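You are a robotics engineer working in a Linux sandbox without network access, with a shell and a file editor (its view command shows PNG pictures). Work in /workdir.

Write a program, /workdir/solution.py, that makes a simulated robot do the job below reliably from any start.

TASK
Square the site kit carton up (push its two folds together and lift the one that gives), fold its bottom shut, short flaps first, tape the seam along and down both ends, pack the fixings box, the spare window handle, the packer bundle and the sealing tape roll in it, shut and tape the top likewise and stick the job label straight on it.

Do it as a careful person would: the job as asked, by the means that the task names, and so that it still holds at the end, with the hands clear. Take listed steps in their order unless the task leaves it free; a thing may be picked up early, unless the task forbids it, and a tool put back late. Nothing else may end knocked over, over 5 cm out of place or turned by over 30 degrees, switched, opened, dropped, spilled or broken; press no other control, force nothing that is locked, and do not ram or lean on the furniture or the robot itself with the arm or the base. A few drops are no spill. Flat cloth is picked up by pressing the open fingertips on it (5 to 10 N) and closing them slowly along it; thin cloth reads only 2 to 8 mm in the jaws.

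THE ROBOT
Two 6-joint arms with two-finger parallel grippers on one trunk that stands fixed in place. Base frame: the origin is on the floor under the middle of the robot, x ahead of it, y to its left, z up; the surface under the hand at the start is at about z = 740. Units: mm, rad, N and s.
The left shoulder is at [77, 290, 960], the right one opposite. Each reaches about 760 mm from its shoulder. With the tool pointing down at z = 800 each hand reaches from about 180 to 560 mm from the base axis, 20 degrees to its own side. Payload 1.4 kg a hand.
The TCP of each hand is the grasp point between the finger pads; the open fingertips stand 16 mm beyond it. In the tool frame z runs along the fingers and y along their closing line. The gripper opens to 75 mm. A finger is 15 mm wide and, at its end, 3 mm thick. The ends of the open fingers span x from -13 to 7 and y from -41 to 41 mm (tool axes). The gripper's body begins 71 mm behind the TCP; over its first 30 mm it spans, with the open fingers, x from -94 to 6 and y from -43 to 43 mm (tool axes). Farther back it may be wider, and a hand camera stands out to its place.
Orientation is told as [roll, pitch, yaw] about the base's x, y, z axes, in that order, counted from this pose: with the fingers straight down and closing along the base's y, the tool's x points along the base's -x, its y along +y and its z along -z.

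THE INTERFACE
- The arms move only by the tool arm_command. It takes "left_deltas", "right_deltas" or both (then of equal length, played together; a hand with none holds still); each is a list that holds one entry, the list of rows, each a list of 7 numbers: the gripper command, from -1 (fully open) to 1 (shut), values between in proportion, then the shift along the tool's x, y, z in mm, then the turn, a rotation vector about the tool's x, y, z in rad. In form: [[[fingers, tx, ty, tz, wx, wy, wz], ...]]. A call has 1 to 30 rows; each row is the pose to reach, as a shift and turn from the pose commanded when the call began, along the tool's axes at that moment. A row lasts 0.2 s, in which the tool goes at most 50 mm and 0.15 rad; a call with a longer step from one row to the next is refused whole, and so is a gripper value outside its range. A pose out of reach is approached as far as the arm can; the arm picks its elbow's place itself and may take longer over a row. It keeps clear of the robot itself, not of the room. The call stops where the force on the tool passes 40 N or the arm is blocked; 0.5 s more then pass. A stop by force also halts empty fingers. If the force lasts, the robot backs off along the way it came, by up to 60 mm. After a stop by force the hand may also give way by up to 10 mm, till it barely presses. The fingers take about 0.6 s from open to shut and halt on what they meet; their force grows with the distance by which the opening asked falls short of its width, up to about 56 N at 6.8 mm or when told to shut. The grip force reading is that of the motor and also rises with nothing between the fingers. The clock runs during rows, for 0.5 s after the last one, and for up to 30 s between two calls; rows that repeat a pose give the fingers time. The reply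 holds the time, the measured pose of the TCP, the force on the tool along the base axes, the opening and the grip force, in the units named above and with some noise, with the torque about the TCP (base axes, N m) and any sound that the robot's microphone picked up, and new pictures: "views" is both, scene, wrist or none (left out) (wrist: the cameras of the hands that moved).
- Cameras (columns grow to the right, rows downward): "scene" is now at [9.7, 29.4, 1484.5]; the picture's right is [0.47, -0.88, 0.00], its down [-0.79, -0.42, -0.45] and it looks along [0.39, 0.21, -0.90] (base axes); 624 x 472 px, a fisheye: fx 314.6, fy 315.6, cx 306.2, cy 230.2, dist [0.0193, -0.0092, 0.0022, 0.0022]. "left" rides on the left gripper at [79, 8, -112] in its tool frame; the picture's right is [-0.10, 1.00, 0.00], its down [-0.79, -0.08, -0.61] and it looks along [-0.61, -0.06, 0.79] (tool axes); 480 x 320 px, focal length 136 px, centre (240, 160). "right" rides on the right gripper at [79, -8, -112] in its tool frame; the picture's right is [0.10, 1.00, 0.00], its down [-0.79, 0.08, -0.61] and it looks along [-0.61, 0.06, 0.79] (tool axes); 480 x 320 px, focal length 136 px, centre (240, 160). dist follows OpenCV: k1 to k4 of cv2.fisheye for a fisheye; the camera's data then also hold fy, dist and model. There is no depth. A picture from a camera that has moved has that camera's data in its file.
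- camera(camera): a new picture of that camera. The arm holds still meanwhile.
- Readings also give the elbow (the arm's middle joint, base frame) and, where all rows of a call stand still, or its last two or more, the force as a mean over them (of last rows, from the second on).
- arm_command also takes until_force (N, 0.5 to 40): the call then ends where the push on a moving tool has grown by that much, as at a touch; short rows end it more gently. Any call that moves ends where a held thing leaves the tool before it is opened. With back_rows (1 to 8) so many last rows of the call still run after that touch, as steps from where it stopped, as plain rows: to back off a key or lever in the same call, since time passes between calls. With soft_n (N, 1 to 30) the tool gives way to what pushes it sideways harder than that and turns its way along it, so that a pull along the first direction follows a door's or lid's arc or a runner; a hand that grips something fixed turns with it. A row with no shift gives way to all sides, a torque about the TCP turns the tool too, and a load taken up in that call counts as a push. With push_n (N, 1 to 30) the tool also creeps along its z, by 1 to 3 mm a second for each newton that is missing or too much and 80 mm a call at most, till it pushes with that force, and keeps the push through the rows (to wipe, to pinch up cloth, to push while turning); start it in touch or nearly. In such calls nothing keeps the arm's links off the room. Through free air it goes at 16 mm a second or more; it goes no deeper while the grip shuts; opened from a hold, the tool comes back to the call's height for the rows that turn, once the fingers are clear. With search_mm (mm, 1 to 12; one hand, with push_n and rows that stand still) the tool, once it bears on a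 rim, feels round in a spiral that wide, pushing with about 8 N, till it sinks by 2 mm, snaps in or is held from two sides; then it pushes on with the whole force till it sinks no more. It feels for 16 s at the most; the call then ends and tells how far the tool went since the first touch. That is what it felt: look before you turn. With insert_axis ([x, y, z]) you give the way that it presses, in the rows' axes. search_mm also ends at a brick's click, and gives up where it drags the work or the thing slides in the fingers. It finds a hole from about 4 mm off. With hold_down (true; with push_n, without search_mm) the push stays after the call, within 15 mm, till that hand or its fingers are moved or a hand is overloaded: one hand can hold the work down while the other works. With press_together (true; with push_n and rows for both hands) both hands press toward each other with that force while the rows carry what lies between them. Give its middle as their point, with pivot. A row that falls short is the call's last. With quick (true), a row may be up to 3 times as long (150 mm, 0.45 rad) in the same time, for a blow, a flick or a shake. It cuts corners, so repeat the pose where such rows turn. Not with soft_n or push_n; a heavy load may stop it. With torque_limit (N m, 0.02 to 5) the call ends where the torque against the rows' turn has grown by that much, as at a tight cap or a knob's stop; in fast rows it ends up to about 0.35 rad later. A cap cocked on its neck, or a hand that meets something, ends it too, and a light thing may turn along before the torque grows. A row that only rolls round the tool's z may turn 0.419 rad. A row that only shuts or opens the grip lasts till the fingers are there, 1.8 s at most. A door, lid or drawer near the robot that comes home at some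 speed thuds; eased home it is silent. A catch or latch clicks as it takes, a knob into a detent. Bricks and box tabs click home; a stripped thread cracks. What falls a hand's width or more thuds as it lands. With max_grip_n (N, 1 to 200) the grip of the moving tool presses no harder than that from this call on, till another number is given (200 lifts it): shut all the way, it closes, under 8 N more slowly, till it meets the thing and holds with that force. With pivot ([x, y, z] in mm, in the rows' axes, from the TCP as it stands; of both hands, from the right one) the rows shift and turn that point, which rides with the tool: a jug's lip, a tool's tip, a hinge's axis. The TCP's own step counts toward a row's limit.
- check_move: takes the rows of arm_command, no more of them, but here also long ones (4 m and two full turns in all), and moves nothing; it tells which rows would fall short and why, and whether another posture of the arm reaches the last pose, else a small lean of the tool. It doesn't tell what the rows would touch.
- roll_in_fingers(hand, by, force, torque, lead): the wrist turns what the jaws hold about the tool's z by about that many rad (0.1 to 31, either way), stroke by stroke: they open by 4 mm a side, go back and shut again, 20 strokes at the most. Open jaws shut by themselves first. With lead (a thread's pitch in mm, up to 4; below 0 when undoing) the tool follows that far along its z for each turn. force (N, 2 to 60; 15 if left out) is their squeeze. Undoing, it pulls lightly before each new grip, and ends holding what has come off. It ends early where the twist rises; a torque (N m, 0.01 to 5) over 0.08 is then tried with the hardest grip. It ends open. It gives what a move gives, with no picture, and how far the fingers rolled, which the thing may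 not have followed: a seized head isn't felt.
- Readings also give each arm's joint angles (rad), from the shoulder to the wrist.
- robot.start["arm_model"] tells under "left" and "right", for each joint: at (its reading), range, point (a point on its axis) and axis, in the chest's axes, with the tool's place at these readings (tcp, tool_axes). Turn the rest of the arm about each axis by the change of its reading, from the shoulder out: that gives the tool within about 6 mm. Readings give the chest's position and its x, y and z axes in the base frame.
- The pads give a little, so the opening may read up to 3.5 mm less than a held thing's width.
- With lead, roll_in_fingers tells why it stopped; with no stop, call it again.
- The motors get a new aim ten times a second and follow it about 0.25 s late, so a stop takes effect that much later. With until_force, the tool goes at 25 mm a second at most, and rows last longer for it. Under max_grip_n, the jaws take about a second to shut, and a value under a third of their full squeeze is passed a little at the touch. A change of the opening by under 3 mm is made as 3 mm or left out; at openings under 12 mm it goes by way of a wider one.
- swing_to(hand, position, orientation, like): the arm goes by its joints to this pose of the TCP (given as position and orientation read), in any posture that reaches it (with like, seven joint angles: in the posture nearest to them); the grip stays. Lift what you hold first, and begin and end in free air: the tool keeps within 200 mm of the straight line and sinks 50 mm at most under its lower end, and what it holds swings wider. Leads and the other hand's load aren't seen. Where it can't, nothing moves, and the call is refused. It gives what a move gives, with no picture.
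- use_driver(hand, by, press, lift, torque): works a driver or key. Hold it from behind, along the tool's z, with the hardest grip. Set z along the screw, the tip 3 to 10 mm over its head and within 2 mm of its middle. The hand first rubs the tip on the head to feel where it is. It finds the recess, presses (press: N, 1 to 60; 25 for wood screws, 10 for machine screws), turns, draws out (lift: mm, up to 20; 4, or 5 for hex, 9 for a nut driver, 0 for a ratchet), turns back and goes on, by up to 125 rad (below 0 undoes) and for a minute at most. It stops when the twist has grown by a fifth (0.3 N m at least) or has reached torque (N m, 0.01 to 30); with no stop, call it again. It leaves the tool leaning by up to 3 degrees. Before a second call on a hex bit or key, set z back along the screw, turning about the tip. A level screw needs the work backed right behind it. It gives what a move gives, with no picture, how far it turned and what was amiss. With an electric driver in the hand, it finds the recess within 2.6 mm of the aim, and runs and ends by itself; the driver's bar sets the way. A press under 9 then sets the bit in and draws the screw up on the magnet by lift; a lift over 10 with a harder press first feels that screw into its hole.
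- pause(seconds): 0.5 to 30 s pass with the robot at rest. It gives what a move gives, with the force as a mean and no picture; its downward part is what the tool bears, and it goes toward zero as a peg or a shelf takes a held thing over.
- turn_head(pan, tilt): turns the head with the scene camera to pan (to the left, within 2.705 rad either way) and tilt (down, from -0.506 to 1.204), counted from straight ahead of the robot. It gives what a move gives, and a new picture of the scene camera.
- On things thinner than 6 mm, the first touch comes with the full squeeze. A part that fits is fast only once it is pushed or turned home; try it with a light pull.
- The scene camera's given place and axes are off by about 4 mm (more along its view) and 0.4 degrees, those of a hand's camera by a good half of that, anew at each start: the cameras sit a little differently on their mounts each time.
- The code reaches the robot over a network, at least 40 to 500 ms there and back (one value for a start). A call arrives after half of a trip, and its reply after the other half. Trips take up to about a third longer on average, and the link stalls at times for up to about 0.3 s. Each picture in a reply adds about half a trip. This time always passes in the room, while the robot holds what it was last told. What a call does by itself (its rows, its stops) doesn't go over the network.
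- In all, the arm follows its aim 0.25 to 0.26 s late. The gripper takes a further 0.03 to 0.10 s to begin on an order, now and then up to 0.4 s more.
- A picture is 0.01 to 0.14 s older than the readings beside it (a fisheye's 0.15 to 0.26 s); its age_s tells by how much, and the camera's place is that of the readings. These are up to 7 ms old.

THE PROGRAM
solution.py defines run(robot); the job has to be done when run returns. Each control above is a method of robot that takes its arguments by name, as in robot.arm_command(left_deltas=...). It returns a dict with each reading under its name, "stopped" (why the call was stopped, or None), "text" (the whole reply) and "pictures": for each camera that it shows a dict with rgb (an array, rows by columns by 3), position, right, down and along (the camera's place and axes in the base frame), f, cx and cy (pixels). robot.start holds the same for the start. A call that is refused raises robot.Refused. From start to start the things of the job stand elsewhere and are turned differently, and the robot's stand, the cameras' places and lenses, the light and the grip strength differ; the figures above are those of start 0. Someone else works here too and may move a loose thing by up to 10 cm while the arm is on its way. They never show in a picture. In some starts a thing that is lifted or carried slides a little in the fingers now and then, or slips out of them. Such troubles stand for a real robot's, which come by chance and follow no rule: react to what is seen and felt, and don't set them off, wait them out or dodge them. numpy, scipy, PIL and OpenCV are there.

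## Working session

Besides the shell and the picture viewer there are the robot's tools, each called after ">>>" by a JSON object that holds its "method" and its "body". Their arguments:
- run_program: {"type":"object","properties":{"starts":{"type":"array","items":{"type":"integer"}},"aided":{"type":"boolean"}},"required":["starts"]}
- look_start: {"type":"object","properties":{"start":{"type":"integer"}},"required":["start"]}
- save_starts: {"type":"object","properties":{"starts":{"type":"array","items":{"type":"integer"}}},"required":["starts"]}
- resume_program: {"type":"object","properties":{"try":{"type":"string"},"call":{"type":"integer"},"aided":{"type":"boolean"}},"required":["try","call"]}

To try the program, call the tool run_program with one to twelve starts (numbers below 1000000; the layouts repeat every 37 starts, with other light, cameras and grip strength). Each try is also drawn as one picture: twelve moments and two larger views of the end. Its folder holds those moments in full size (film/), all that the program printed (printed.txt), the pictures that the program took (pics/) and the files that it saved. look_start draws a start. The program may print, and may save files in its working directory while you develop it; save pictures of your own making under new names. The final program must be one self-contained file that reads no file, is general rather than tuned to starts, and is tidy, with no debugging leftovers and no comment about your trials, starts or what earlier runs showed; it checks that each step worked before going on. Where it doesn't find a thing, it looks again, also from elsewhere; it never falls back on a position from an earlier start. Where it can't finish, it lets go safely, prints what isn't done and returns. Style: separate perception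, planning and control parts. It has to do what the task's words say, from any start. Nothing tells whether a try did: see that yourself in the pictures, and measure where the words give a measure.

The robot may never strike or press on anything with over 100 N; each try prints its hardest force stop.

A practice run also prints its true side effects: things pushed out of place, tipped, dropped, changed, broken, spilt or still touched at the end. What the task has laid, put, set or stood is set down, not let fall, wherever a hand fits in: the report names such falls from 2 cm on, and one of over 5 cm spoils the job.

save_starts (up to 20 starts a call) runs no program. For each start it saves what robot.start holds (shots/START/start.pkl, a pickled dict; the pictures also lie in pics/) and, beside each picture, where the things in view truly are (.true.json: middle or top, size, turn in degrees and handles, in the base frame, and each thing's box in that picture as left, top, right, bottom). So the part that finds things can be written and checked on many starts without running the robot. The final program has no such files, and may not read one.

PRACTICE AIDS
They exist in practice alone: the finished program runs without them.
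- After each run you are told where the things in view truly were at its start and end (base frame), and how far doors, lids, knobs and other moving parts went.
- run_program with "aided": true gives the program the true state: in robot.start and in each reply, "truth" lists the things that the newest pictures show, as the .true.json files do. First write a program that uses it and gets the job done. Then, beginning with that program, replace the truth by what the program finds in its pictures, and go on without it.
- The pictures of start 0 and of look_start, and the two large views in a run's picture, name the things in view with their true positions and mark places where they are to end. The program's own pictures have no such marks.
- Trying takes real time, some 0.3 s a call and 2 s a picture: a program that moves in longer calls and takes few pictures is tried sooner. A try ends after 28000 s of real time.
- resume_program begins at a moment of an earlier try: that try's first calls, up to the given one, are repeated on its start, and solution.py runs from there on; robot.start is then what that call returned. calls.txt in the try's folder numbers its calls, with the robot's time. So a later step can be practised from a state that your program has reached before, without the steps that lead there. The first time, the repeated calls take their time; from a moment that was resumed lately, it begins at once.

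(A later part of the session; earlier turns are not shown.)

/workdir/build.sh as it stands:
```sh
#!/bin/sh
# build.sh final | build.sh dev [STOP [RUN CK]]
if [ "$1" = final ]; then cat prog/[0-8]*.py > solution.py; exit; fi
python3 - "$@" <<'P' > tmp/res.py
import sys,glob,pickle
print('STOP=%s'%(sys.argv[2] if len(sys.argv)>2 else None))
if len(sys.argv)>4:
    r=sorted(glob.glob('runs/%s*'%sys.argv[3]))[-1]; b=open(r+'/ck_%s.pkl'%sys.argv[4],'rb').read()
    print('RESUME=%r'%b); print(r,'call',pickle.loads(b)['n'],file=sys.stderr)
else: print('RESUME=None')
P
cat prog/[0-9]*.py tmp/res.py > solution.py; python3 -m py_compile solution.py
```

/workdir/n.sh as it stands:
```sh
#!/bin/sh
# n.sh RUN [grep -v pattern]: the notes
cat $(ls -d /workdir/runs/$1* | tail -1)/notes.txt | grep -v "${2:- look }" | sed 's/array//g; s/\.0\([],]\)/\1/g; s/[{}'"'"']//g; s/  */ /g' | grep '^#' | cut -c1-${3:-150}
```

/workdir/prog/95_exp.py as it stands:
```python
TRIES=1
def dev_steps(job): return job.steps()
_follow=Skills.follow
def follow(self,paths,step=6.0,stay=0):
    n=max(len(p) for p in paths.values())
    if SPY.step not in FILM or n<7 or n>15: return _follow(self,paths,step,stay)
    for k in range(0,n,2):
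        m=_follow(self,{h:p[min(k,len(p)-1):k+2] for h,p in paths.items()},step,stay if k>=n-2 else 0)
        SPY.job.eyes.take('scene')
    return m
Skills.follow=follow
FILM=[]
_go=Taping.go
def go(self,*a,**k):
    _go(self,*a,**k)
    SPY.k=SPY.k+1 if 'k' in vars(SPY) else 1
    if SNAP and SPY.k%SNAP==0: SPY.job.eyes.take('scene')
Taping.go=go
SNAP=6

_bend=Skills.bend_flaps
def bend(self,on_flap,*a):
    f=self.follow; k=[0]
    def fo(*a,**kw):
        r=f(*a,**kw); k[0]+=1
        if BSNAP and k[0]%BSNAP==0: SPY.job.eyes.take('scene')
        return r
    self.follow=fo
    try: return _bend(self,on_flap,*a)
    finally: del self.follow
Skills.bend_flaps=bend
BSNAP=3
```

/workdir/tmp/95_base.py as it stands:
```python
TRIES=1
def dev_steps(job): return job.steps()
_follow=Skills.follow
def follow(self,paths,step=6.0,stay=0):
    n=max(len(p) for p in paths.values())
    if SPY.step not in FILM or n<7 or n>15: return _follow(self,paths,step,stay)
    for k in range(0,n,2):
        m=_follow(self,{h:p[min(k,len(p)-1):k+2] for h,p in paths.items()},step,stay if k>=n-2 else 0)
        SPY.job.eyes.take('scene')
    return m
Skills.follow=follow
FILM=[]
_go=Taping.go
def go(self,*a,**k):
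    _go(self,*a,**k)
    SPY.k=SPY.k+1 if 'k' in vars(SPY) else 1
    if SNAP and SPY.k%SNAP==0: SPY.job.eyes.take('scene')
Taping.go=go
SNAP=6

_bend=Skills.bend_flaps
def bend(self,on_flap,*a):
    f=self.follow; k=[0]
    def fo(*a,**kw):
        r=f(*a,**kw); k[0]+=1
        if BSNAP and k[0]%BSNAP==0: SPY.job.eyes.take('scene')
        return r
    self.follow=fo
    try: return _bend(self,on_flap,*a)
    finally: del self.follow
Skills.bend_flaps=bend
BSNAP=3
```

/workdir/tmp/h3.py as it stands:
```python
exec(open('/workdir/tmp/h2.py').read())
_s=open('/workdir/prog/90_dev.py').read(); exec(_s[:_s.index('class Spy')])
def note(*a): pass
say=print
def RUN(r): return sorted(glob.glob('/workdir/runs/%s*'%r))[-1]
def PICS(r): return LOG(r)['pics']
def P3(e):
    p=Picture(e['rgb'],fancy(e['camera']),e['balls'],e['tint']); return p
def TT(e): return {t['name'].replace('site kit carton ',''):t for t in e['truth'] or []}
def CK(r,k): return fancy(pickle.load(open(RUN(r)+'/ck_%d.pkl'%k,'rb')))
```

View /workdir/runs/074_start3/film.png

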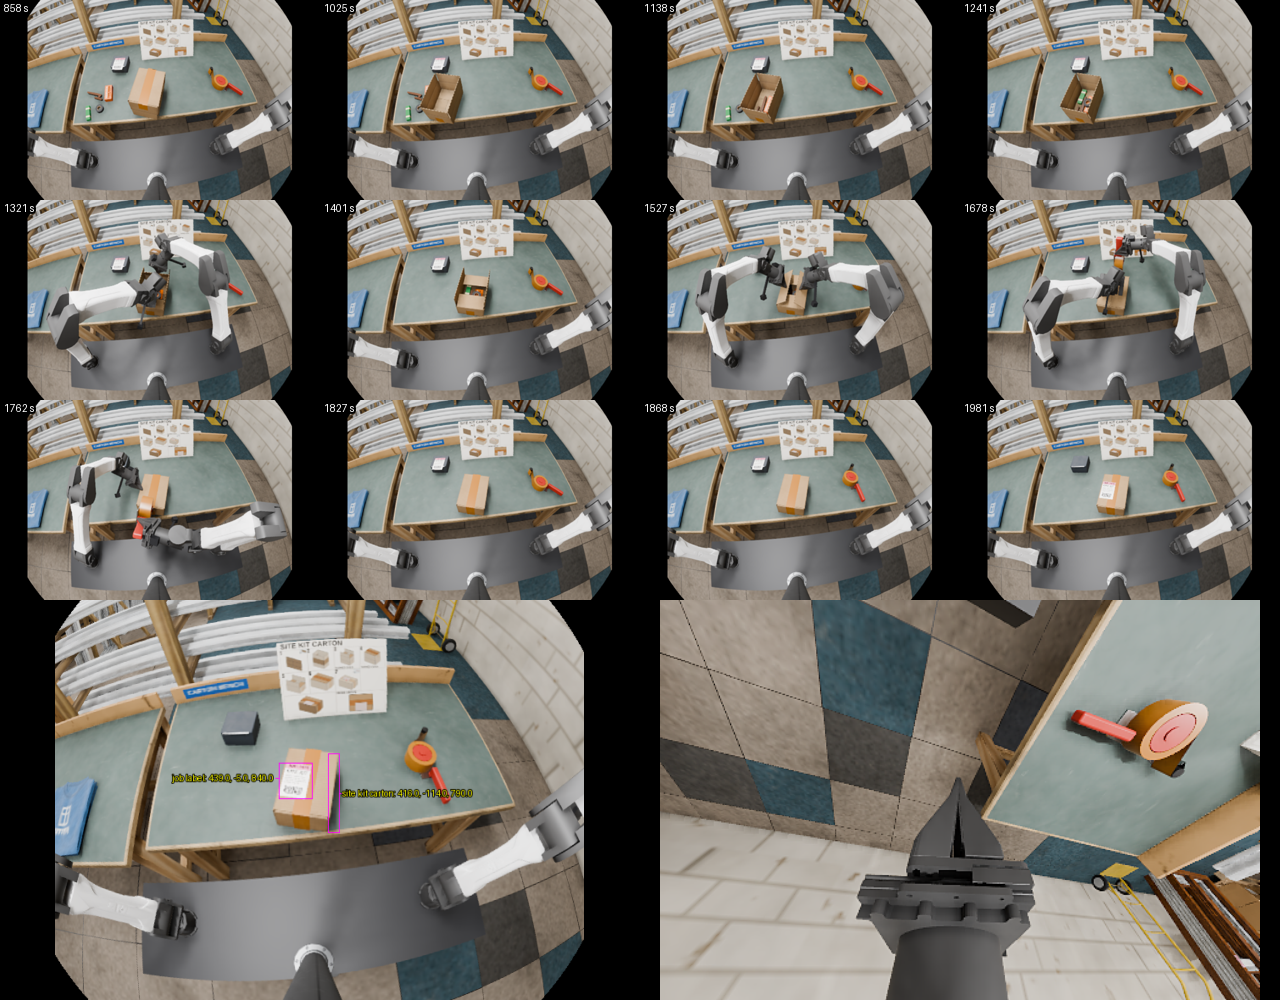

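```bash
cd /workdir; ./n.sh 074 'follow\|bend\|look\|tape \[' 170 | head -70
```

```text
#400 find carton 0 [419.5 -17.6 -18.7] [ 0.9 -0.7 2.8 0.9] 1.00 0.85 152 0
#400 shift 0.93 [405 140 -20] (0, left: 65, right: 65)
#403 confirm carton None [ 0.2 0.1 -0.1] [ 1.1 -1.1 2.9 1.2] 0.85 152
#404 spread -4.64
#405 spread -5.04
#406 spread -4.91
#412 find carton 0 [408.5 142.2 -19.1] [ 0.2 -1. 3.3 0.9] 1.00 0.76 134 0
#412 find carton 0 [419.5 -17.6 -18.7] [ 0.9 -0.7 2.8 0.9] 1.00 0.00 152 0
#412 find carton 130 [408.7 142.3 -19.1] [ 0.3 -1. 3.4 0.9] 0.80703944 0.76 134 0
#412 find carton 130 [408.4 142. -18.9] [ 0.2 -1. 3.2 1. ] 0.749987 0.76 134 0
#413 find carton 0 [408.4 142.2 -19.1] [-0. -1.3 3.5 0.8] 1.00 0.77 134 0
#413 find carton 130 [408.3 142.1 -18.9] [-0. -1.3 3.4 0.8] 0.80308753 0.77 134 0
#413 find fixings box 0 [506. 263.5 2. ] [] 1.00 1.00 12 0
#416 confirm fixings box left [ 0.4 -3.3 -0.4] [] 1.00 93
#421 grip fixings box 49.40 [-0.4 -0.4 -1.3]
#426 confirm carton None [-0. 0. 0.] [ 0.3 -1.2 3.5 0.8] 0.72 106
#432 set fixings box 49.40 [-2.9 0.7 -1.9]
#434 == 8 pack the fixings box cpu 9.04 clock 1076.30
#437 find carton 0 [408.4 142.2 -19. ] [-0.1 -1.5 3.6 0.8] 1.00 0.79 147 0
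#438 find carton 0 [408.3 142.2 -19. ] [-0. -1.7 3.6 0.9] 1.00 0.78 146 0
#438 find window handle 0 [505.2 369.3 67.1] [] 1.00 0.91 43 0
#441 confirm window handle left [ 1.8 -3.2 0.2] [] 0.85 89
#446 grip window handle 15.60 [ 1.2 -1. -1.1]
#451 confirm carton None [ 0.2 0.1 -0. ] [ 0.1 -1.7 3.6 0.9] 0.76 126
#457 set window handle 15.60 [-2.4 0.6 -1.7]
#459 == 9 pack the window handle cpu 1.19 clock 1132.00
#461 find carton 0 [407.9 140.2 -20.2] [-0.3 -2. 3.8 0.8] 1.00 0.79 149 0
#462 find carton 0 [407.8 140.1 -20.2] [-0.4 -2.2 3.8 0.8] 1.00 0.79 149 0
#462 find packer bundle 0 [373. 401.6 9.8] [] 1.00 0.86 37 0
#465 confirm packer bundle left [ 0.1 -3.5 -1.1] [] 0.84 76
#469 grip packer bundle 28.10 [ 0.8 -1.7 0. ]
#474 confirm carton None [-0.1 -0.1 0. ] [ 0.1 -2.3 3.6 0.8] 0.73 114
#480 set packer bundle 28.10 [-3.3 0.5 -1.5]
#482 == 10 pack the packer bundle cpu 1.33 clock 1182.10
#485 find carton 0 [407.8 140.1 -20.2] [-0.4 -2.5 3.8 0.8] 1.00 0.79 148 0
#486 find carton 0 [407.8 140.1 -20.2] [-0.4 -2.6 3.8 0.8] 1.00 0.79 148 0
#486 find sealing tape roll 0 [399.3 321.8 -0. ] [] 1.00 0.94 18 0
#489 confirm sealing tape roll left [-0.1 -0.6 0. ] [] 0.94 50
#493 grip sealing tape roll 52.10 [ 0.2 0.3 -1. ]
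#498 confirm carton None [ 0.2 -0. 0.1] [ 0. -2.2 3.8 0.8] 0.75 122
#504 set sealing tape roll 52.10 [-1.7 0.3 -1.9]
#506 == 11 pack the sealing tape roll cpu 1.22 clock 1235.60
#508 find carton 0 [407.9 140.1 -20.1] [-0.3 -2.4 3.8 0.9] 1.00 0.79 149 0
#508 shift 1.47 [435 -40 -19] (0, left: 65, right: 65)
#513 confirm carton None [ 0.1 0.4 -0.5] [-0.3 -2.3 3.4 1. ] 0.78 135
#514 spread -4.38
#515 spread -5.31
#516 spread -5.84
#521 find carton 0 [436.2 -35.8 -16.5] [ 0.1 -2.7 3. 1.1] 1.00 0.92 179 0
#521 find carton 0 [408.9 133.2 -22.9] [-0.4 -2.4 3.8 0.9] 1.00 0.04 147 0
#526 confirm carton None [-0.2 0. 0.2] [ 0.1 -2.7 2.8 1.2] 0.91 136
#559 == 12 fold the top short flaps cpu 4.84 clock 1381.90
#564 find carton 0 [433.8 -34.8 -16.5] [85. 85. 2.3 1.2] 1.00 0.89 190 0
#564 find carton 0 [435.3 -35.1 -16.7] [ 0.1 -2.9 2.4 0.5] 1.00 0.78 180 0
#565 find carton 0 [433.7 -34.9 -16.4] [85. 85. 2.2 1.3] 1.00 0.89 190 0
#569 confirm carton None [2.3 0.2 0.3] [85. 85. 1.9 1.3] 0.85 96
#575 pinch 3.00
#584 find carton 0 [434.5 -33.7 -15.9] [85. 85. 22.4 1.5] 1.00 0.89 215 0
#588 confirm carton None [ 4.5 -1.4 -0.1] [85. 85. 22.4 1.5] 0.83 78
#595 pinch 3.00
#604 find carton 0 [439.2 -36. -15.6] [85. 85. 21.4 21.5] 1.00 0.83 211 0
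#608 confirm carton None [ 0.1 0.4 -0.1] [85. 85. 19.8 21. ] 0.89 205
#623 == 13 fold the top long flaps cpu 2.92 clock 1548.90
#626 find carton 0 [439.4 -36. -16. ] [88. 88. 52.8 53.2] 1.00 0.95 171 0
#626 find tape gun 0 [ 476.9 -543. 46.3] [] 1.00 0.73 110 0
#627 find carton 0 [439.3 -36. -16.1] [88. 88. 52.5 53.2] 1.00 0.94 171 0
#630 confirm tape gun right [2.7 3.5 1.7] [] 0.85 149
#636 grip tape gun 21.70 [ 0.9 -0.1 -4.4]
#642 confirm carton None [ 2. -0.3 0.2] [88. 88. 52.5 53.2] 0.89 110
#658 felt [0. 1. 0.] 5.70
```

```bash
cd /workdir; ./n.sh 074 'follow\|bend\|look\|find' 150 | tail -62; cat tmp/v.py | head -30; ls runs/074_start3 runs/074_start3/film
```

```text
#660 tape [ 80. -127.5 30. 85. ] [0. 0. 0.] miss [ 1.7 -1. -7.1] F [-0.2 -0.8 0.2] 
#663 tape [85. 0. 20. 85.] [0. 0. 0.] miss [ 0.6 -0.3 2.7] F [ 0.1 0.6 -2.2] 
#674 felt [-0. -0. -1.] 8.24
#675 tape [85. 0. 15. 85.] [0. 0. 0.] miss [-16.9 -9.1 -12.7] F [-0.1 -1.5 -1.1] 
#676 tape [150.5 0. 15. 85. ] [0. 0. 0.] miss [-11.1 -8. 6.5] F [-0.2 -0. -1.6] 
#680 tape [150.5 0. -60. 88. ] [0. 0. 0.] miss [2.8 0.5 2.2] F [-0.3 -0.2 -1.3] 
#688 felt [-1. -0. -0.] 3.02
#689 tape [125.5 0. -60. 88. ] [-2. -0. -0.] miss [-1.9 2.3 2.5] F [-2.3 -0.8 -0.7] 
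#690 tape [125.5 0. -60. 88. ] [-4.5 -0. -0. ] miss [-3.9 2.3 4. ] F [-4.5 -0.7 -0.5] rip
#691 tape [125.5 0. -60. 88. ] [-7. -0. -0.] miss [-7.2 2.5 3. ] F [-6.7 -0.7 -0.7] 
#692 tape [125.5 0. -50. 88. ] [-7. -0. -0.] miss [-8.4 0.5 -6.2] F [-6.8 -1.3 -0.1] 
#693 tape [125.5 0. -40. 88. ] [-7. -0. -0.] miss [-9. -1.9 -8.8] F [-6.9 -1.5 0.8] rip
#695 tape [125.5 0. -32. 88. ] [-7. -0. -0.] miss [-8.7 -2. -6.8] F [-6.9 -1.5 0.8] 
#696 tape [125.5 0. -25. 88. ] [-7. -0. -0.] miss [-8.2 -1.6 -3. ] F [-6.9 -1.4 0.8] rip
#697 tape [125.5 0. -20. 88. ] [-7. -0. -0.] miss [-8.1 -1.7 -2.1] F [-6.9 -1.4 1.1] 
#698 tape [125.5 0. -20. 88. ] [-3. -0. -0.] miss [-4.3 -0. 6. ] F [-3. -0.6 -0.6] 
#699 tape [125.5 0. -20. 88. ] [-0. -0. -0.] miss [ 0.2 -0.1 6.8] F [-0.2 -0.2 -0.6] 
#700 tape [129.5 0. 4. 86. ] [0. 0. 0.] miss [-3.4 1.5 -4.4] F [ 0.1 -0.6 -1.7] 
#703 tape [105.5 0. 4. 85. ] [0. 0. 0.] miss [-0. -0.5 1.3] F [ 0.1 -0.3 -0.3] 
#704 tape [105.5 0. 0. 85. ] [-0. -0. -2.] miss [0.8 0.7 2.3] F [ 0.1 -0.1 -3.3] rip
#705 tape [105.5 0. 0. 85. ] [-0. -0. -4.5] miss [0.7 0.1 0.8] F [-0. -0.2 -5.6] 
#706 tape [105.5 0. 0. 85. ] [-0. -0. -7.] miss [ 1. -0.6 -0.3] F [-0.1 -0.4 -7.5] 
#707 tape [93.5 0. 0. 84. ] [-0. -0. -7.] miss [ 4.9 -2.1 -0.8] F [-0.3 -0.2 -7.7] 
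#708 tape [77.5 0. 0. 83.8] [-0. -0. -7.] miss [ 6.2 -1.3 -0.8] F [-0.7 -0.6 -6.3] rip
#714 tape [55.5 0. 0. 77.1] [-0. -0. -7.] miss [-6.8 -2.3 -2.1] F [-0.2 0.1 -6.8] rip, rip
#715 tape [30.5 0. 0. 69.4] [-0. -0. -7.] miss [-5.9 -1.8 -2.1] F [ 0.1 0.4 -7.4] rip
#716 tape [ 5.5 0. 0. 61.7] [-0. -0. -7.] miss [-4.4 -0.8 -2.4] F [ 0.2 0.3 -7.2] rip
#717 tape [-19.5 0. 0. 53.9] [-0. -0. -7.] miss [-2.3 -1.8 -2.7] F [-0.2 -0.1 -6.2] rip, rip
#718 tape [-44.5 0. 0. 46.2] [-0. -0. -7.] miss [-0.7 -0.4 -2.8] F [ 0.2 0.2 -6.6] rip
#719 tape [-69.5 0. 0. 43. ] [-0. -0. -7.] miss [-2.3 1.6 -2.6] F [ 1. 0.9 -7.5] rip
#721 tape [-86.5 0. 0. 43. ] [-0. -0. -7.] miss [ 0.2 1.6 -2.6] F [-0.9 -1. -5.4] rip
#722 tape [-97.5 0. 0. 43. ] [-0. -0. -7.] miss [ 0.6 0.4 -2.4] F [-2.1 -2.2 -4. ] rip
#723 tape [-103.5 0. 0. 43. ] [-0. -0. -7.] miss [ 0.2 0.3 -2.4] F [-1.2 -1.2 -5.2] 
#724 tape [-103.5 0. 0. 43. ] [-0. -0. -3.] miss [1.7 0.1 2.7] F [ 0.3 0.7 -3.2] 
#725 tape [-103.5 0. 0. 43. ] [-0. -0. -0.] miss [0.9 6.5 8.7] F [ 1.1 0.9 -1.7] 
#726 tape [-136.5 0. 2. 43. ] [0. 0. 0.] miss [-1. 7.6 10.3] F [-0.1 -0.4 -1. ] 
#729 tape [-145.5 0. -20. 43. ] [0. 0. 0.] miss [-0.2 -0.2 0.6] F [ 1.2 1.3 -2.2] 
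#737 felt [1. 0. 0.] 7.41
#738 tape [-125.5 0. -21. 43. ] [1.5 0. 0. ] miss [-0.6 -0.4 1.9] F [ 1.9 -0.5 -1. ] 
#739 tape [-125.5 0. -21. 43. ] [3. 0. 0.] miss [ 1.2 -2.4 2.8] F [ 4.9 1.6 -2.8] 
#740 tape [-125.5 0. -21. 43. ] [5. 0. 0.] miss [ 2.8 -2.7 3. ] F [ 8.2 3.2 -4.2] rip
#741 tape [-125.5 0. -21. 43. ] [7. 0. 0.] miss [ 4.3 -2.4 2.7] F [ 9.6 2.8 -3.6] 
#742 tape [-125.5 0. -30. 43. ] [7. 0. 0.] miss [3.9 2.1 5.4] F [ 9.5 2.9 -3.5] 
#744 tape [-125.5 0. -40. 43. ] [7. 0. 0.] miss [3.6 3.1 3.4] F [10.6 3.8 -4.7] rip
#745 tape [-125.5 0. -50. 43. ] [7. 0. 0.] miss [3.3 2.3 0.7] F [10.2 3.3 -4.3] rip
#746 tape [-125.5 0. -60. 43. ] [7. 0. 0.] miss [ 3.4 1.5 -0.4] F [10. 3.1 -4.3] snap, rip
#747 tape [-125.5 0. -60. 48. ] [5. 0. 0.] miss [ 2.9 -1.1 -4.2] F [ 9.9 5.4 -7.6] rip
#748 tape [-125.5 0. -60. 53. ] [5. 0. 0.] miss [ 1.6 0.4 -4. ] F [ 9.4 5.2 -7.9] snap
#749 tape [-125.5 0. -60. 53. ] [2. 0. 0.] miss [-0.4 -0.7 -3.5] F [ 5. 3.3 -5.5] 
#751 tape [-125.5 0. -60. 53. ] [0. 0. 0.] miss [-1.7 -4.1 -5.7] F [ 2.7 2.9 -4.8] 
#752 tape [-155.5 0. -50. 50. ] [0. 0. 0.] miss [-1.1 -2.9 -5. ] F [ 0.6 -0.2 -1.2] 
#753 tape [-155.5 -70. -50. 50. ] [0. 0. 0.] miss [0.3 7.9 9.9] F [ 0.2 -0.5 -1.3] 
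#765 set tape gun 21.70 [-3.6 0. -5.1]
#769 == 14 tape the top cpu 2.79 clock 1825.90
#773 confirm tape gun right [ 5. -3. 0.1] [] 0.89 76
#779 grip tape gun 21.70 [-3.1 -1.2 -2. ]
#788 set tape gun 21.70 [-2.6 1.3 -3.6]
#792 == 15 put the tape gun back cpu 0.82 clock 1867.50
#798 confirm label feeder left [ 1.1 -2.8 0.1] [] 0.55 112
#807 confirm carton None [-3.1 1.1 0.2] [90. 90. 89.9 89.7] 0.83 121
#839 == 16 stick the label on cpu 1.61 clock 1981.20
#839 ended after 16 stick the label on
exec(open('/workdir/tmp/h3.py').read())
# v.py RUN sel [cols scale crop]
r=sys.argv[1]; P=PICS(r); sel=eval('P[%s]'%sys.argv[2]) if ':' in sys.argv[2] else [e for e in P if str(e['n']) in sys.argv[2].split(',')]
cols=int(sys.argv[3]) if len(sys.argv)>3 else 4; S=float(sys.argv[4]) if len(sys.argv)>4 else 1.2
x0,y0,x1,y1=map(int,(sys.argv[5] if len(sys.argv)>5 else '170,90,450,330').split(','))
ims=[]
for e in sel:
    T=TT(e); c=T.get('site kit carton')
    print(e['n'],e['cam'][0],c and (c['centre'],c['yaw'],c.get('tilt')),' '.join('%s=%s'%(''.join(w[0] for w in k.split()),t['now']) for k,t in T.items() if 'now' in t))
    im=e['rgb'][y0:y1,x0:x1] if e['cam']=='scene' else cv2.resize(e['rgb'],(x1-x0,(x1-x0)*2//3),interpolation=cv2.INTER_AREA)
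    ims.append(text(cv2.resize(np.ascontiguousarray(im),None,fx=S,fy=S,interpolation=cv2.INTER_CUBIC),str(e['n'])))
save(ims,cols)
runs/074_start3:
calls.txt
ck_10.pkl
ck_11.pkl
ck_12.pkl
ck_13.pkl
ck_14.pkl
ck_15.pkl
ck_16.pkl
ck_8.pkl
ck_9.pkl
film
film.png
log.pkl
notes.txt
pics
printed.txt
solution.py

runs/074_start3/film:
00_858s.png
01_1025s.png
02_1138s.png
03_1241s.png
04_1321s.png
05_1401s.png
06_1527s.png
07_1678s.png
08_1762s.png
09_1827s.png
10_1868s.png
11_1981s.png
```

```bash
cd /workdir; python3 tmp/v.py 074 '-12:' 4 1.6 190,110,390,290 | tail -3; cat tmp/h2.py tmp/h3.py | head -60
```

```text
798 l ([417.0, -114.0, 790.0], 164.0, 90) bw=90.4 btf=90.1 rtf=89.8 ftf=90.1 rw=89.6
807 s ([417.0, -114.0, 790.0], 164.0, 90) btf=90.1 ftf=90.1 bw=90.4 rw=89.6
839 s ([416.0, -114.0, 790.0], 164.0, 90) 
import pickle, sys, glob, json, time
from PIL import Image
for f in sorted(glob.glob('/workdir/prog/[0-8]*.py')): exec(compile(open(f).read(),f,'exec'))
np.set_printoptions(precision=2, suppress=True, linewidth=160)
def LOG(r): return pickle.load(open(sorted(glob.glob('/workdir/runs/%s*'%r))[-1]+'/log.pkl','rb'))
def save(ims,cols,name='/workdir/tmp/m.png'):
    H=max(i.shape[0] for i in ims); W=max(i.shape[1] for i in ims); ims=[np.pad(i,((0,H-i.shape[0]),(0,W-i.shape[1]),(0,0))) for i in ims]
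    while len(ims)%cols: ims.append(ims[0]*0)
    Image.fromarray(np.vstack([np.hstack(ims[i:i+cols]) for i in range(0,len(ims),cols)])).save(name)
def text(im,s,y=12): cv2.putText(im,s,(2,y),0,.42,(255,0,255),1); return im
def rect(pic,c,yaw,z,w,h,mm=0.5,cam=None,grid=20):
    cam=cam or Camera.of(pic); u,v=np.meshgrid(np.arange(-w/2,w/2,mm),-np.arange(-h/2,h/2,mm))
    P=np.array([c[0],c[1],z])+u[...,None]*heading(yaw)+v[...,None]*heading(yaw+90); uv=cam.project(P).astype(np.float32)
    im=cv2.remap(pic['rgb'],uv[...,0],uv[...,1],cv2.INTER_CUBIC)
    if grid:
        for x in np.arange(-400,401,grid):
            for y in np.arange(-400,401,grid): cv2.circle(im,(int((x+w/2)/mm),int((h/2-y)/mm)),1 if x or y else 2,(0,0,255),-1)
    return im
def TR(e): return {t['name'].replace('site kit carton ',''):t for t in e['truth']}
def balls_of(last):
    B=[]
    for h in SIDE:
        R=Rotation.from_euler('xyz',last[h+'_orientation']).as_matrix()@TOOL_DOWN
        B.append(arm_balls(h,inverse(h,Pose(np.array(last[h+'_position']),R)),hand_balls(last[h+'_opening'])))
    return np.vstack(B)
def PIC(e):
    cam=Camera.of(e['pic']); B=balls_of(e['last']); B=B[np.linalg.norm(B[:,:3]-cam.pose.p,axis=1)>B[:,3]+40]
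    return Picture(e['pic']['rgb'],cam,B)
KINDS={'fixings box':FIXINGS,'spare window handle':HANDLE,'packer bundle':BUNDLE,'sealing tape roll':ROLL,'red tape gun':GUN,'job label':FEEDER,'leaflet':LEAFLET}
def true_things(T):
    o={}
    for n,k in KINDS.items():
        if n in T: t=T[n]; o[k.name]=Thing(k,Spot(*t['centre'][:2],t['yaw']+(90 if k in(FEEDER,LEAFLET) else 0)))
    if 'inside' in T: t=T['inside']; p=np.array(t['top'])+42*heading(t['yaw']+90); o['carton']=Thing(LYING,Spot(p[0],p[1],t['yaw']),(2.,))
    return o
def draw(pic,things,S=2,box=None):
    im=cv2.resize(np.clip(pic.rgb,0,255).astype(np.uint8),None,fx=S,fy=S,interpolation=cv2.INTER_CUBIC)
    for t in things:
        so=t.solids(); o=Outline(pic,so,solids_of([u for u in things if u is not t and u.kind is not BENCH]))
        if not len(o.solid): continue
        n,e,ok=find_edges(pic,o,so,pic.camera,3); px=pic.camera.project(o.places(so)); ok&=np.linalg.norm(px-e,axis=1)<1.6
        for p,k in zip(px,ok): cv2.circle(im,tuple(((p+0.5)*S-0.5).round().astype(int)),1 if S>2 else 0,(0,0,255) if k else (255,0,0),-1)
    return im if box is None else im[box[1]*S:box[3]*S,box[0]*S:box[2]*S]
exec(open('/workdir/tmp/h2.py').read())
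_s=open('/workdir/prog/90_dev.py').read(); exec(_s[:_s.index('class Spy')])
def note(*a): pass
say=print
def RUN(r): return sorted(glob.glob('/workdir/runs/%s*'%r))[-1]
def PICS(r): return LOG(r)['pics']
def P3(e):
    p=Picture(e['rgb'],fancy(e['camera']),e['balls'],e['tint']); return p
def TT(e): return {t['name'].replace('site kit carton ',''):t for t in e['truth'] or []}
def CK(r,k): return fancy(pickle.load(open(RUN(r)+'/ck_%d.pkl'%k,'rb')))
```

View /workdir/tmp/m.png

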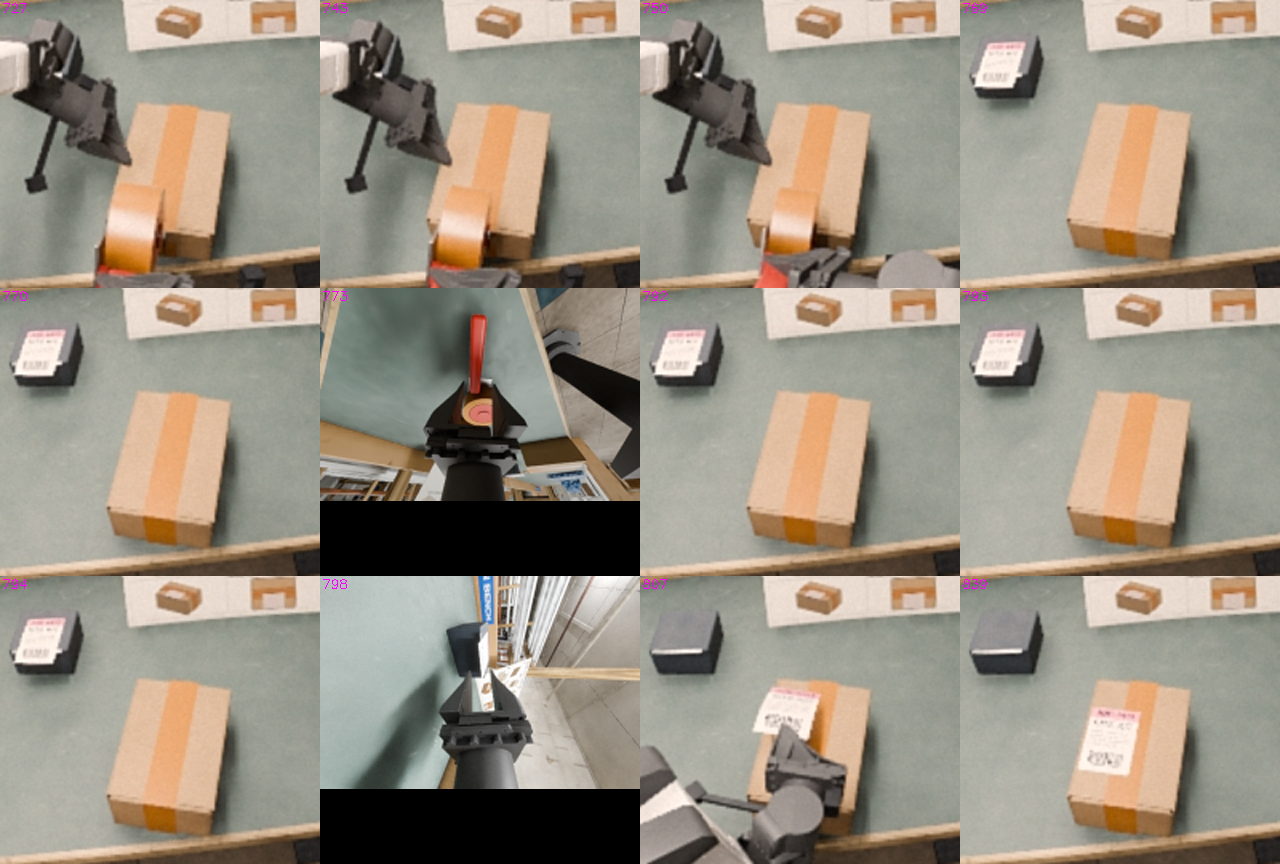

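```bash
cd /workdir; sed -i 's/^TRIES=1/TRIES=3/' prog/95_exp.py; cp prog/95_exp.py tmp/95_base.py; ./build.sh dev
```

```text
(no output)
```

>>> {"method": "run_program", "body": {"starts": [148,150,157,171], "aided": true}}

```text
start 148: the program ran to its end; ended at 1436 s after 611 calls; force stops 0; side effects: site handle is still touched; picture: runs/075_start148/film.png
truly, at the start (base frame, mm): fixings box middle [465.0, 310.0, 756.0], turned -94.0 degrees; site kit carton inside top [445.0, -188.0, 818.0], turned -76.0 degrees; spare window handle middle [479.0, 86.0, 749.0], turned -72.0 degrees; packer bundle middle [347.0, 34.0, 752.0], turned -8.0 degrees; sealing tape roll middle [350.0, 180.0, 750.0], turned 130.0 degrees; job label middle [600.0, 109.0, 815.0], turned -117.0 degrees; site kit carton left bottom flap middle [397.0, -163.0, 748.0], turned to 0.0 degrees (shut 90.0, open 0.0); site kit carton front bottom flap middle [402.0, -198.0, 742.0], turned to 0.0 degrees (shut 90.0, open 0.0); site kit carton left wall middle [477.0, -143.0, 748.0], turned to 2.0 degrees (shut 90.0, open 0.0); site kit carton back bottom flap middle [439.0, -344.0, 751.0], turned to 0.0 degrees (shut 90.0, open 0.0); site kit carton left top flap middle [557.0, -123.0, 748.0], turned to 0.0 degrees (shut 90.0, open 0.0); site kit carton back wall middle [522.0, -323.0, 751.0], turned to 178.0 degrees (shut 90.0, open 0.0); label feeder middle [623.0, 97.0, 777.0], turned -117.0 degrees; site kit carton back top flap middle [606.0, -301.0, 751.0], turned to 0.0 degrees (shut 90.0, open 0.0)
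truly, at the end (base frame, mm): site kit carton middle [347.0, -51.0, 790.0], turned 161.0 degrees; fixings box middle [358.0, 4.0, 763.0], turned -20.0 degrees; site kit carton inside top [372.0, 22.0, 748.0], turned 161.0 degrees; spare window handle middle [355.0, 41.0, 937.0], turned -19.0 degrees; packer bundle middle [409.0, 403.0, 752.0], turned 7.0 degrees; sealing tape roll middle [307.0, 404.0, 750.0], turned 142.0 degrees; job label middle [600.0, 109.0, 815.0], turned -117.0 degrees; site kit carton front top flap middle [348.0, -50.0, 876.0], turned to 1.1 degrees (shut 90.0, open 0.0); site kit carton back top flap middle [391.0, 96.0, 876.0], turned to 1.0 degrees (shut 90.0, open 0.0); site kit carton left top flap middle [476.0, -13.0, 872.0], turned to -1.3 degrees (shut 90.0, open 0.0); site kit carton right top flap middle [264.0, 58.0, 872.0], turned to 1.3 degrees (shut 90.0, open 0.0); site kit carton left wall middle [475.0, -13.0, 790.0], turned to 87.5 degrees (shut 90.0, open 0.0); site kit carton back wall middle [391.0, 96.0, 790.0], turned to 92.5 degrees (shut 90.0, open 0.0); site kit carton left bottom flap middle [438.0, -2.0, 745.0], turned to 89.7 degrees (shut 90.0, open 0.0); site kit carton front bottom flap middle [360.0, -15.0, 742.0], turned to 90.0 degrees (shut 90.0, open 0.0); site kit carton back bottom flap middle [379.0, 60.0, 742.0], turned to 90.0 degrees (shut 90.0, open 0.0)
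truly, parts that move: site kit carton left bottom flap turns from 90 (shut) to 0 (open) degrees: 0 at the start, 0 to 145.1 on the way, 89.7 at the end; site kit carton front bottom flap turns from 90 (shut) to 0 (open) degrees: 0 at the start, -1.6 to 90.3 on the way, 90 at the end; site kit carton left wall turns from 90 (shut) to 0 (open) degrees: 2 at the start, 2 to 135 on the way, 87.5 at the end; site kit carton back bottom flap turns from 90 (shut) to 0 (open) degrees: 0 at the start, -11.6 to 90.2 on the way, 90 at the end; site kit carton left top flap turns from 90 (shut) to 0 (open) degrees: 0 at the start, -1.4 to 0.4 on the way, -1.3 at the end; site kit carton back wall turns from 90 (shut) to 0 (open) degrees: 178 at the start, 45 to 178 on the way, 92.5 at the end; site kit carton back top flap turns from 90 (shut) to 0 (open) degrees: 0 at the start, 0 to 2.1 on the way, 1 at the end; site kit carton front top flap turns from 90 (shut) to 0 (open) degrees: 0 at the start, -0.7 to 1.6 on the way, 1.1 at the end
#523 TROUBLE the window handle does not go down
#566 TROUBLE the window handle does not go down
#611 TROUBLE the window handle does not go down
#611 FAILED in 9 pack the window handle Trouble('the window handle does not go down')
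  File "solution.py", line 1978, in set_down

start 150: the program ran to its end; ended at 302 s after 138 calls; force stops 0; side effects: none; picture: runs/075_start150/film.png
truly, at the start (base frame, mm): site kit carton middle [487.0, -290.0, 742.0], turned -106.0 degrees; fixings box middle [452.0, -3.0, 756.0], turned 96.0 degrees; site kit carton inside top [446.0, -278.0, 818.0], turned -106.0 degrees; spare window handle middle [436.0, 196.0, 749.0], turned -125.0 degrees; packer bundle middle [585.0, -119.0, 752.0], turned -153.0 degrees; sealing tape roll middle [341.0, -33.0, 750.0], turned -51.0 degrees; job label middle [633.0, 48.0, 815.0], turned -55.0 degrees; site kit carton back bottom flap middle [362.0, -410.0, 751.0], turned to 0.0 degrees (shut 90.0, open 0.0); site kit carton front bottom flap middle [404.0, -266.0, 742.0], turned to 0.0 degrees (shut 90.0, open 0.0); site kit carton left bottom flap middle [418.0, -233.0, 748.0], turned to 0.0 degrees (shut 90.0, open 0.0); site kit carton back wall middle [445.0, -434.0, 751.0], turned to 178.0 degrees (shut 90.0, open 0.0); site kit carton left wall middle [497.0, -256.0, 748.0], turned to 2.0 degrees (shut 90.0, open 0.0); site kit carton back top flap middle [528.0, -458.0, 751.0], turned to 0.0 degrees (shut 90.0, open 0.0); site kit carton left top flap middle [576.0, -279.0, 748.0], turned to 0.0 degrees (shut 90.0, open 0.0); red tape gun middle [433.0, -625.0, 769.0], turned 9.0 degrees
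truly, at the end (base frame, mm): fixings box middle [546.0, 283.0, 756.0], turned 179.0 degrees; site kit carton inside top [446.0, -278.0, 818.0], turned -106.0 degrees; spare window handle middle [441.0, 348.0, 749.0], turned 2.0 degrees; packer bundle middle [341.0, 196.0, 752.0], turned 155.0 degrees; sealing tape roll middle [301.0, 335.0, 750.0], turned -46.0 degrees; job label middle [633.0, 48.0, 815.0], turned -55.0 degrees; site kit carton left top flap middle [576.0, -279.0, 748.0], turned to 0.0 degrees (shut 90.0, open 0.0); site kit carton left wall middle [497.0, -256.0, 748.0], turned to 2.0 degrees (shut 90.0, open 0.0); label feeder middle [654.0, 63.0, 777.0], turned -55.0 degrees; site kit carton left bottom flap middle [418.0, -233.0, 748.0], turned to 0.0 degrees (shut 90.0, open 0.0); site kit carton front bottom flap middle [404.0, -266.0, 742.0], turned to 0.0 degrees (shut 90.0, open 0.0); leaflet middle [800.0, -370.0, 873.0], turned -105.0 degrees; site kit carton back top flap middle [528.0, -458.0, 751.0], turned to 0.0 degrees (shut 90.0, open 0.0); site kit carton back wall middle [445.0, -434.0, 751.0], turned to 178.0 degrees (shut 90.0, open 0.0); site kit carton back bottom flap middle [362.0, -410.0, 751.0], turned to 0.0 degrees (shut 90.0, open 0.0)
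truly, parts that move: site kit carton back bottom flap turns from 90 (shut) to 0 (open) degrees: 0 at the start, 0 to 0 on the way, 0 at the end; site kit carton front bottom flap turns from 90 (shut) to 0 (open) degrees: 0 at the start, 0 to 0 on the way, 0 at the end; site kit carton left bottom flap turns from 90 (shut) to 0 (open) degrees: 0 at the start, 0 to 0 on the way, 0 at the end; site kit carton back wall turns from 90 (shut) to 0 (open) degrees: 178 at the start, 178 to 178 on the way, 178 at the end; site kit carton left wall turns from 90 (shut) to 0 (open) degrees: 2 at the start, 2 to 2 on the way, 2 at the end; site kit carton back top flap turns from 90 (shut) to 0 (open) degrees: 0 at the start, 0 to 0 on the way, 0 at the end; site kit carton left top flap turns from 90 (shut) to 0 (open) degrees: 0 at the start, 0 to 0 on the way, 0 at the end; site kit carton front top flap turns from 90 (shut) to 0 (open) degrees: 0 at the start, 0 to 0 on the way, 0 at the end
#114 TROUBLE right hand out of reach, approached as far as the arm can: row 2 (row 2: the arm would meet the robot's body; short by 7.0 mm and 0.0 rad)
#132 TROUBLE the packer bundle has been moved
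#138 TROUBLE the packer bundle has been moved
#138 FAILED in 1 make room Trouble('the packer bundle has been moved')
  File "solution.py", line 1932, in expect

start 157: the program ran to its end; ended at 2724 s after 1117 calls; force stops 0; side effects: none; picture: runs/075_start157/film.png
truly, at the start (base frame, mm): fixings box middle [407.0, 90.0, 756.0], turned -100.0 degrees; site kit carton inside top [507.0, -156.0, 818.0], turned -129.0 degrees; spare window handle middle [600.0, -23.0, 749.0], turned 0.0 degrees; packer bundle middle [315.0, 175.0, 752.0], turned 73.0 degrees; sealing tape roll middle [403.0, 255.0, 750.0], turned -78.0 degrees; job label middle [556.0, 96.0, 815.0], turned -97.0 degrees; site kit carton back bottom flap middle [379.0, -245.0, 751.0], turned to 0.0 degrees (shut 90.0, open 0.0); site kit carton right bottom flap middle [360.0, -275.0, 744.0], turned to -0.0 degrees (shut 90.0, open 0.0); site kit carton front bottom flap middle [473.0, -128.0, 742.0], turned to 0.0 degrees (shut 90.0, open 0.0); site kit carton back wall middle [446.0, -299.0, 751.0], turned to 178.0 degrees (shut 90.0, open 0.0); site kit carton left bottom flap middle [498.0, -103.0, 748.0], turned to 0.0 degrees (shut 90.0, open 0.0); site kit carton left wall middle [562.0, -155.0, 748.0], turned to 2.0 degrees (shut 90.0, open 0.0); site kit carton back top flap middle [513.0, -353.0, 751.0], turned to 0.0 degrees (shut 90.0, open 0.0); label feeder middle [581.0, 93.0, 777.0], turned -97.0 degrees; site kit carton front top flap middle [607.0, -237.0, 742.0], turned to 0.0 degrees (shut 90.0, open 0.0); site kit carton left top flap middle [626.0, -207.0, 748.0], turned to 0.0 degrees (shut 90.0, open 0.0)
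truly, at the end (base frame, mm): site kit carton middle [407.0, -120.0, 790.0], turned 162.0 degrees; job label middle [444.0, -16.0, 840.0], turned -110.0 degrees
truly, parts that move: site kit carton back bottom flap turns from 90 (shut) to 0 (open) degrees: 0 at the start, -18.6 to 90.2 on the way, 90 at the end; site kit carton right bottom flap turns from 90 (shut) to 0 (open) degrees: -0 at the start, -0 to 145.8 on the way, 89.7 at the end; site kit carton front bottom flap turns from 90 (shut) to 0 (open) degrees: 0 at the start, -1.7 to 90.3 on the way, 90 at the end; site kit carton back wall turns from 90 (shut) to 0 (open) degrees: 178 at the start, 45 to 178 on the way, 90.7 at the end; site kit carton left bottom flap turns from 90 (shut) to 0 (open) degrees: 0 at the start, 0 to 146.5 on the way, 89.7 at the end; site kit carton left wall turns from 90 (shut) to 0 (open) degrees: 2 at the start, 2 to 135 on the way, 89.3 at the end; site kit carton back top flap turns from 90 (shut) to 0 (open) degrees: 0 at the start, -1.1 to 90.3 on the way, 90.1 at the end; site kit carton front top flap turns from 90 (shut) to 0 (open) degrees: 0 at the start, -0.1 to 90.3 on the way, 90.1 at the end
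#472 TROUBLE stopped in row 5 (left hand): the held thing left the tool; the commanded pose is now the measured one
#877 TROUBLE the tape gun does not go down
#1045 TROUBLE stopped in row 5 (right hand): the held thing left the tool; the commanded pose is now the measured one
#1117 ended after 16 stick the label on

start 171: the program ran to its end; ended at 1030 s after 418 calls; force stops 0; side effects: none; picture: runs/075_start171/film.png
truly, at the start (base frame, mm): site kit carton middle [427.0, -237.0, 742.0], turned -99.0 degrees; fixings box middle [346.0, 15.0, 756.0], turned -40.0 degrees; site kit carton inside top [385.0, -230.0, 818.0], turned -99.0 degrees; spare window handle middle [506.0, 10.0, 749.0], turned -98.0 degrees; packer bundle middle [319.0, 144.0, 752.0], turned 62.0 degrees; sealing tape roll middle [459.0, 134.0, 750.0], turned -19.0 degrees; job label middle [617.0, 25.0, 815.0], turned -98.0 degrees; site kit carton left bottom flap middle [350.0, -190.0, 748.0], turned to 0.0 degrees (shut 90.0, open 0.0); site kit carton front bottom flap middle [341.0, -224.0, 742.0], turned to 0.0 degrees (shut 90.0, open 0.0); site kit carton left wall middle [432.0, -202.0, 748.0], turned to 2.0 degrees (shut 90.0, open 0.0); site kit carton back bottom flap middle [318.0, -372.0, 751.0], turned to 0.0 degrees (shut 90.0, open 0.0); site kit carton back wall middle [404.0, -385.0, 751.0], turned to 178.0 degrees (shut 90.0, open 0.0); site kit carton left top flap middle [513.0, -215.0, 748.0], turned to 0.0 degrees (shut 90.0, open 0.0); site kit carton front top flap middle [512.0, -250.0, 742.0], turned to 0.0 degrees (shut 90.0, open 0.0); site kit carton back top flap middle [489.0, -398.0, 751.0], turned to 0.0 degrees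 (shut 90.0, open 0.0)
truly, at the end (base frame, mm): site kit carton middle [421.0, -71.0, 895.0], turned -16.0 degrees; fixings box middle [455.0, 332.0, 756.0], turned 2.0 degrees; site kit carton inside top [432.0, -31.0, 819.0], turned -16.0 degrees; spare window handle middle [411.0, 277.0, 749.0], turned -3.0 degrees; packer bundle middle [327.0, 344.0, 752.0], turned 5.0 degrees; sealing tape roll middle [296.0, 271.0, 750.0], turned -22.0 degrees; job label middle [617.0, 25.0, 815.0], turned -98.0 degrees; red tape gun middle [450.0, -624.0, 769.0], turned 35.0 degrees
truly, parts that move: site kit carton left bottom flap turns from 90 (shut) to 0 (open) degrees: 0 at the start, 0 to 145.9 on the way, 90 at the end; site kit carton front bottom flap turns from 90 (shut) to 0 (open) degrees: 0 at the start, 0 to 90.3 on the way, 90.1 at the end; site kit carton left wall turns from 90 (shut) to 0 (open) degrees: 2 at the start, 2 to 135 on the way, 87.7 at the end; site kit carton back bottom flap turns from 90 (shut) to 0 (open) degrees: 0 at the start, -16.3 to 90.3 on the way, 90.3 at the end; site kit carton back wall turns from 90 (shut) to 0 (open) degrees: 178 at the start, 45 to 178 on the way, 92.3 at the end; site kit carton left top flap turns from 90 (shut) to 0 (open) degrees: 0 at the start, 0 to 0.7 on the way, 0.6 at the end; site kit carton front top flap turns from 90 (shut) to 0 (open) degrees: 0 at the start, 0 to 2.7 on the way, 0.9 at the end; site kit carton back top flap turns from 90 (shut) to 0 (open) degrees: 0 at the start, -0.2 to 2.6 on the way, -0.2 at the end
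#404 TROUBLE right hand out of reach, approached as far as the arm can: row 10 (row 10: the arm would meet the robot's body; short by 3.0 mm and 0.0 rad)
#418 FAILED in 6 tape the bottom Trouble('left hand out of reach, approached as far as the arm can: row 1 (row 1: joint 4 at its end (1 is at the shoulder); short by 21.0 mm and 0.052 rad)')
  File "solution.py", line 1791, in play
```

```bash
cd /workdir; for d in runs/074* runs/075*; do echo $d; stat -c '%y %n' $d/calls.txt $d/log.pkl $d/solution.py $d/ck_0.pkl 2>/dev/null| cut -c12-19,36-; done; head -5 runs/075_start150/calls.txt; cat n.sh; for s in 148 157 171; do ./n.sh 075_start$s 'zzz' 100 | grep '==' | awk '{printf "%s:%s(%s) ", $3,$1,$NF}'; echo; done
```

```text
runs/074_start3
00:00:00 runs/074_start3/calls.txt
05:20:38 runs/074_start3/log.pkl
04:59:23 runs/074_start3/solution.py
runs/075_start148
00:00:00 runs/075_start148/calls.txt
05:50:25 runs/075_start148/log.pkl
05:25:33 runs/075_start148/solution.py
05:26:29 runs/075_start148/ck_0.pkl
runs/075_start150
00:00:00 runs/075_start150/calls.txt
05:29:24 runs/075_start150/log.pkl
05:25:32 runs/075_start150/solution.py
05:26:27 runs/075_start150/ck_0.pkl
runs/075_start157
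00:00:00 runs/075_start157/calls.txt
06:23:10 runs/075_start157/log.pkl
05:25:33 runs/075_start157/solution.py
05:26:31 runs/075_start157/ck_0.pkl
runs/075_start171
00:00:00 runs/075_start171/calls.txt
05:43:22 runs/075_start171/log.pkl
05:25:33 runs/075_start171/solution.py
05:26:32 runs/075_start171/ck_0.pkl
1 1.5 s swing_to
2 3.2 s swing_to
3 4.6 s turn_head
4 4.8 s camera
5 5.1 s camera
#!/bin/sh
# n.sh RUN [grep -v pattern]: the notes
cat $(ls -d /workdir/runs/$1* | tail -1)/notes.txt | grep -v "${2:- look }" | sed 's/array//g; s/\.0\([],]\)/\1/g; s/[{}'"'"']//g; s/  */ /g' | grep '^#' | cut -c1-${3:-150}
0:#29(73.10) 1:#92(192.80) 2:#126(314.90) 3:#144(368.40) 4:#170(438.30) 5:#248(632.60) 6:#407(932.30) 7:#442(1045.30) 8:#487(1159.70) 
0:#29(81.30) 1:#91(230.40) 2:#126(364.10) 3:#144(419.90) 4:#171(499.00) 5:#248(711.40) 6:#413(1062.40) 7:#448(1188.20) 8:#519(1354.10) 9:#565(1458.10) 10:#587(1512.50) 11:#612(1569.70) 12:#666(1723.20) 13:#731(1903.00) 14:#1033(2524.60) 15:#1072(2607.90) 16:#1117(2723.70) 
0:#29(79.80) 1:#116(263.80) 2:#135(339.40) 3:#154(400.10) 4:#180(476.80) 5:#257(688.70) 
```

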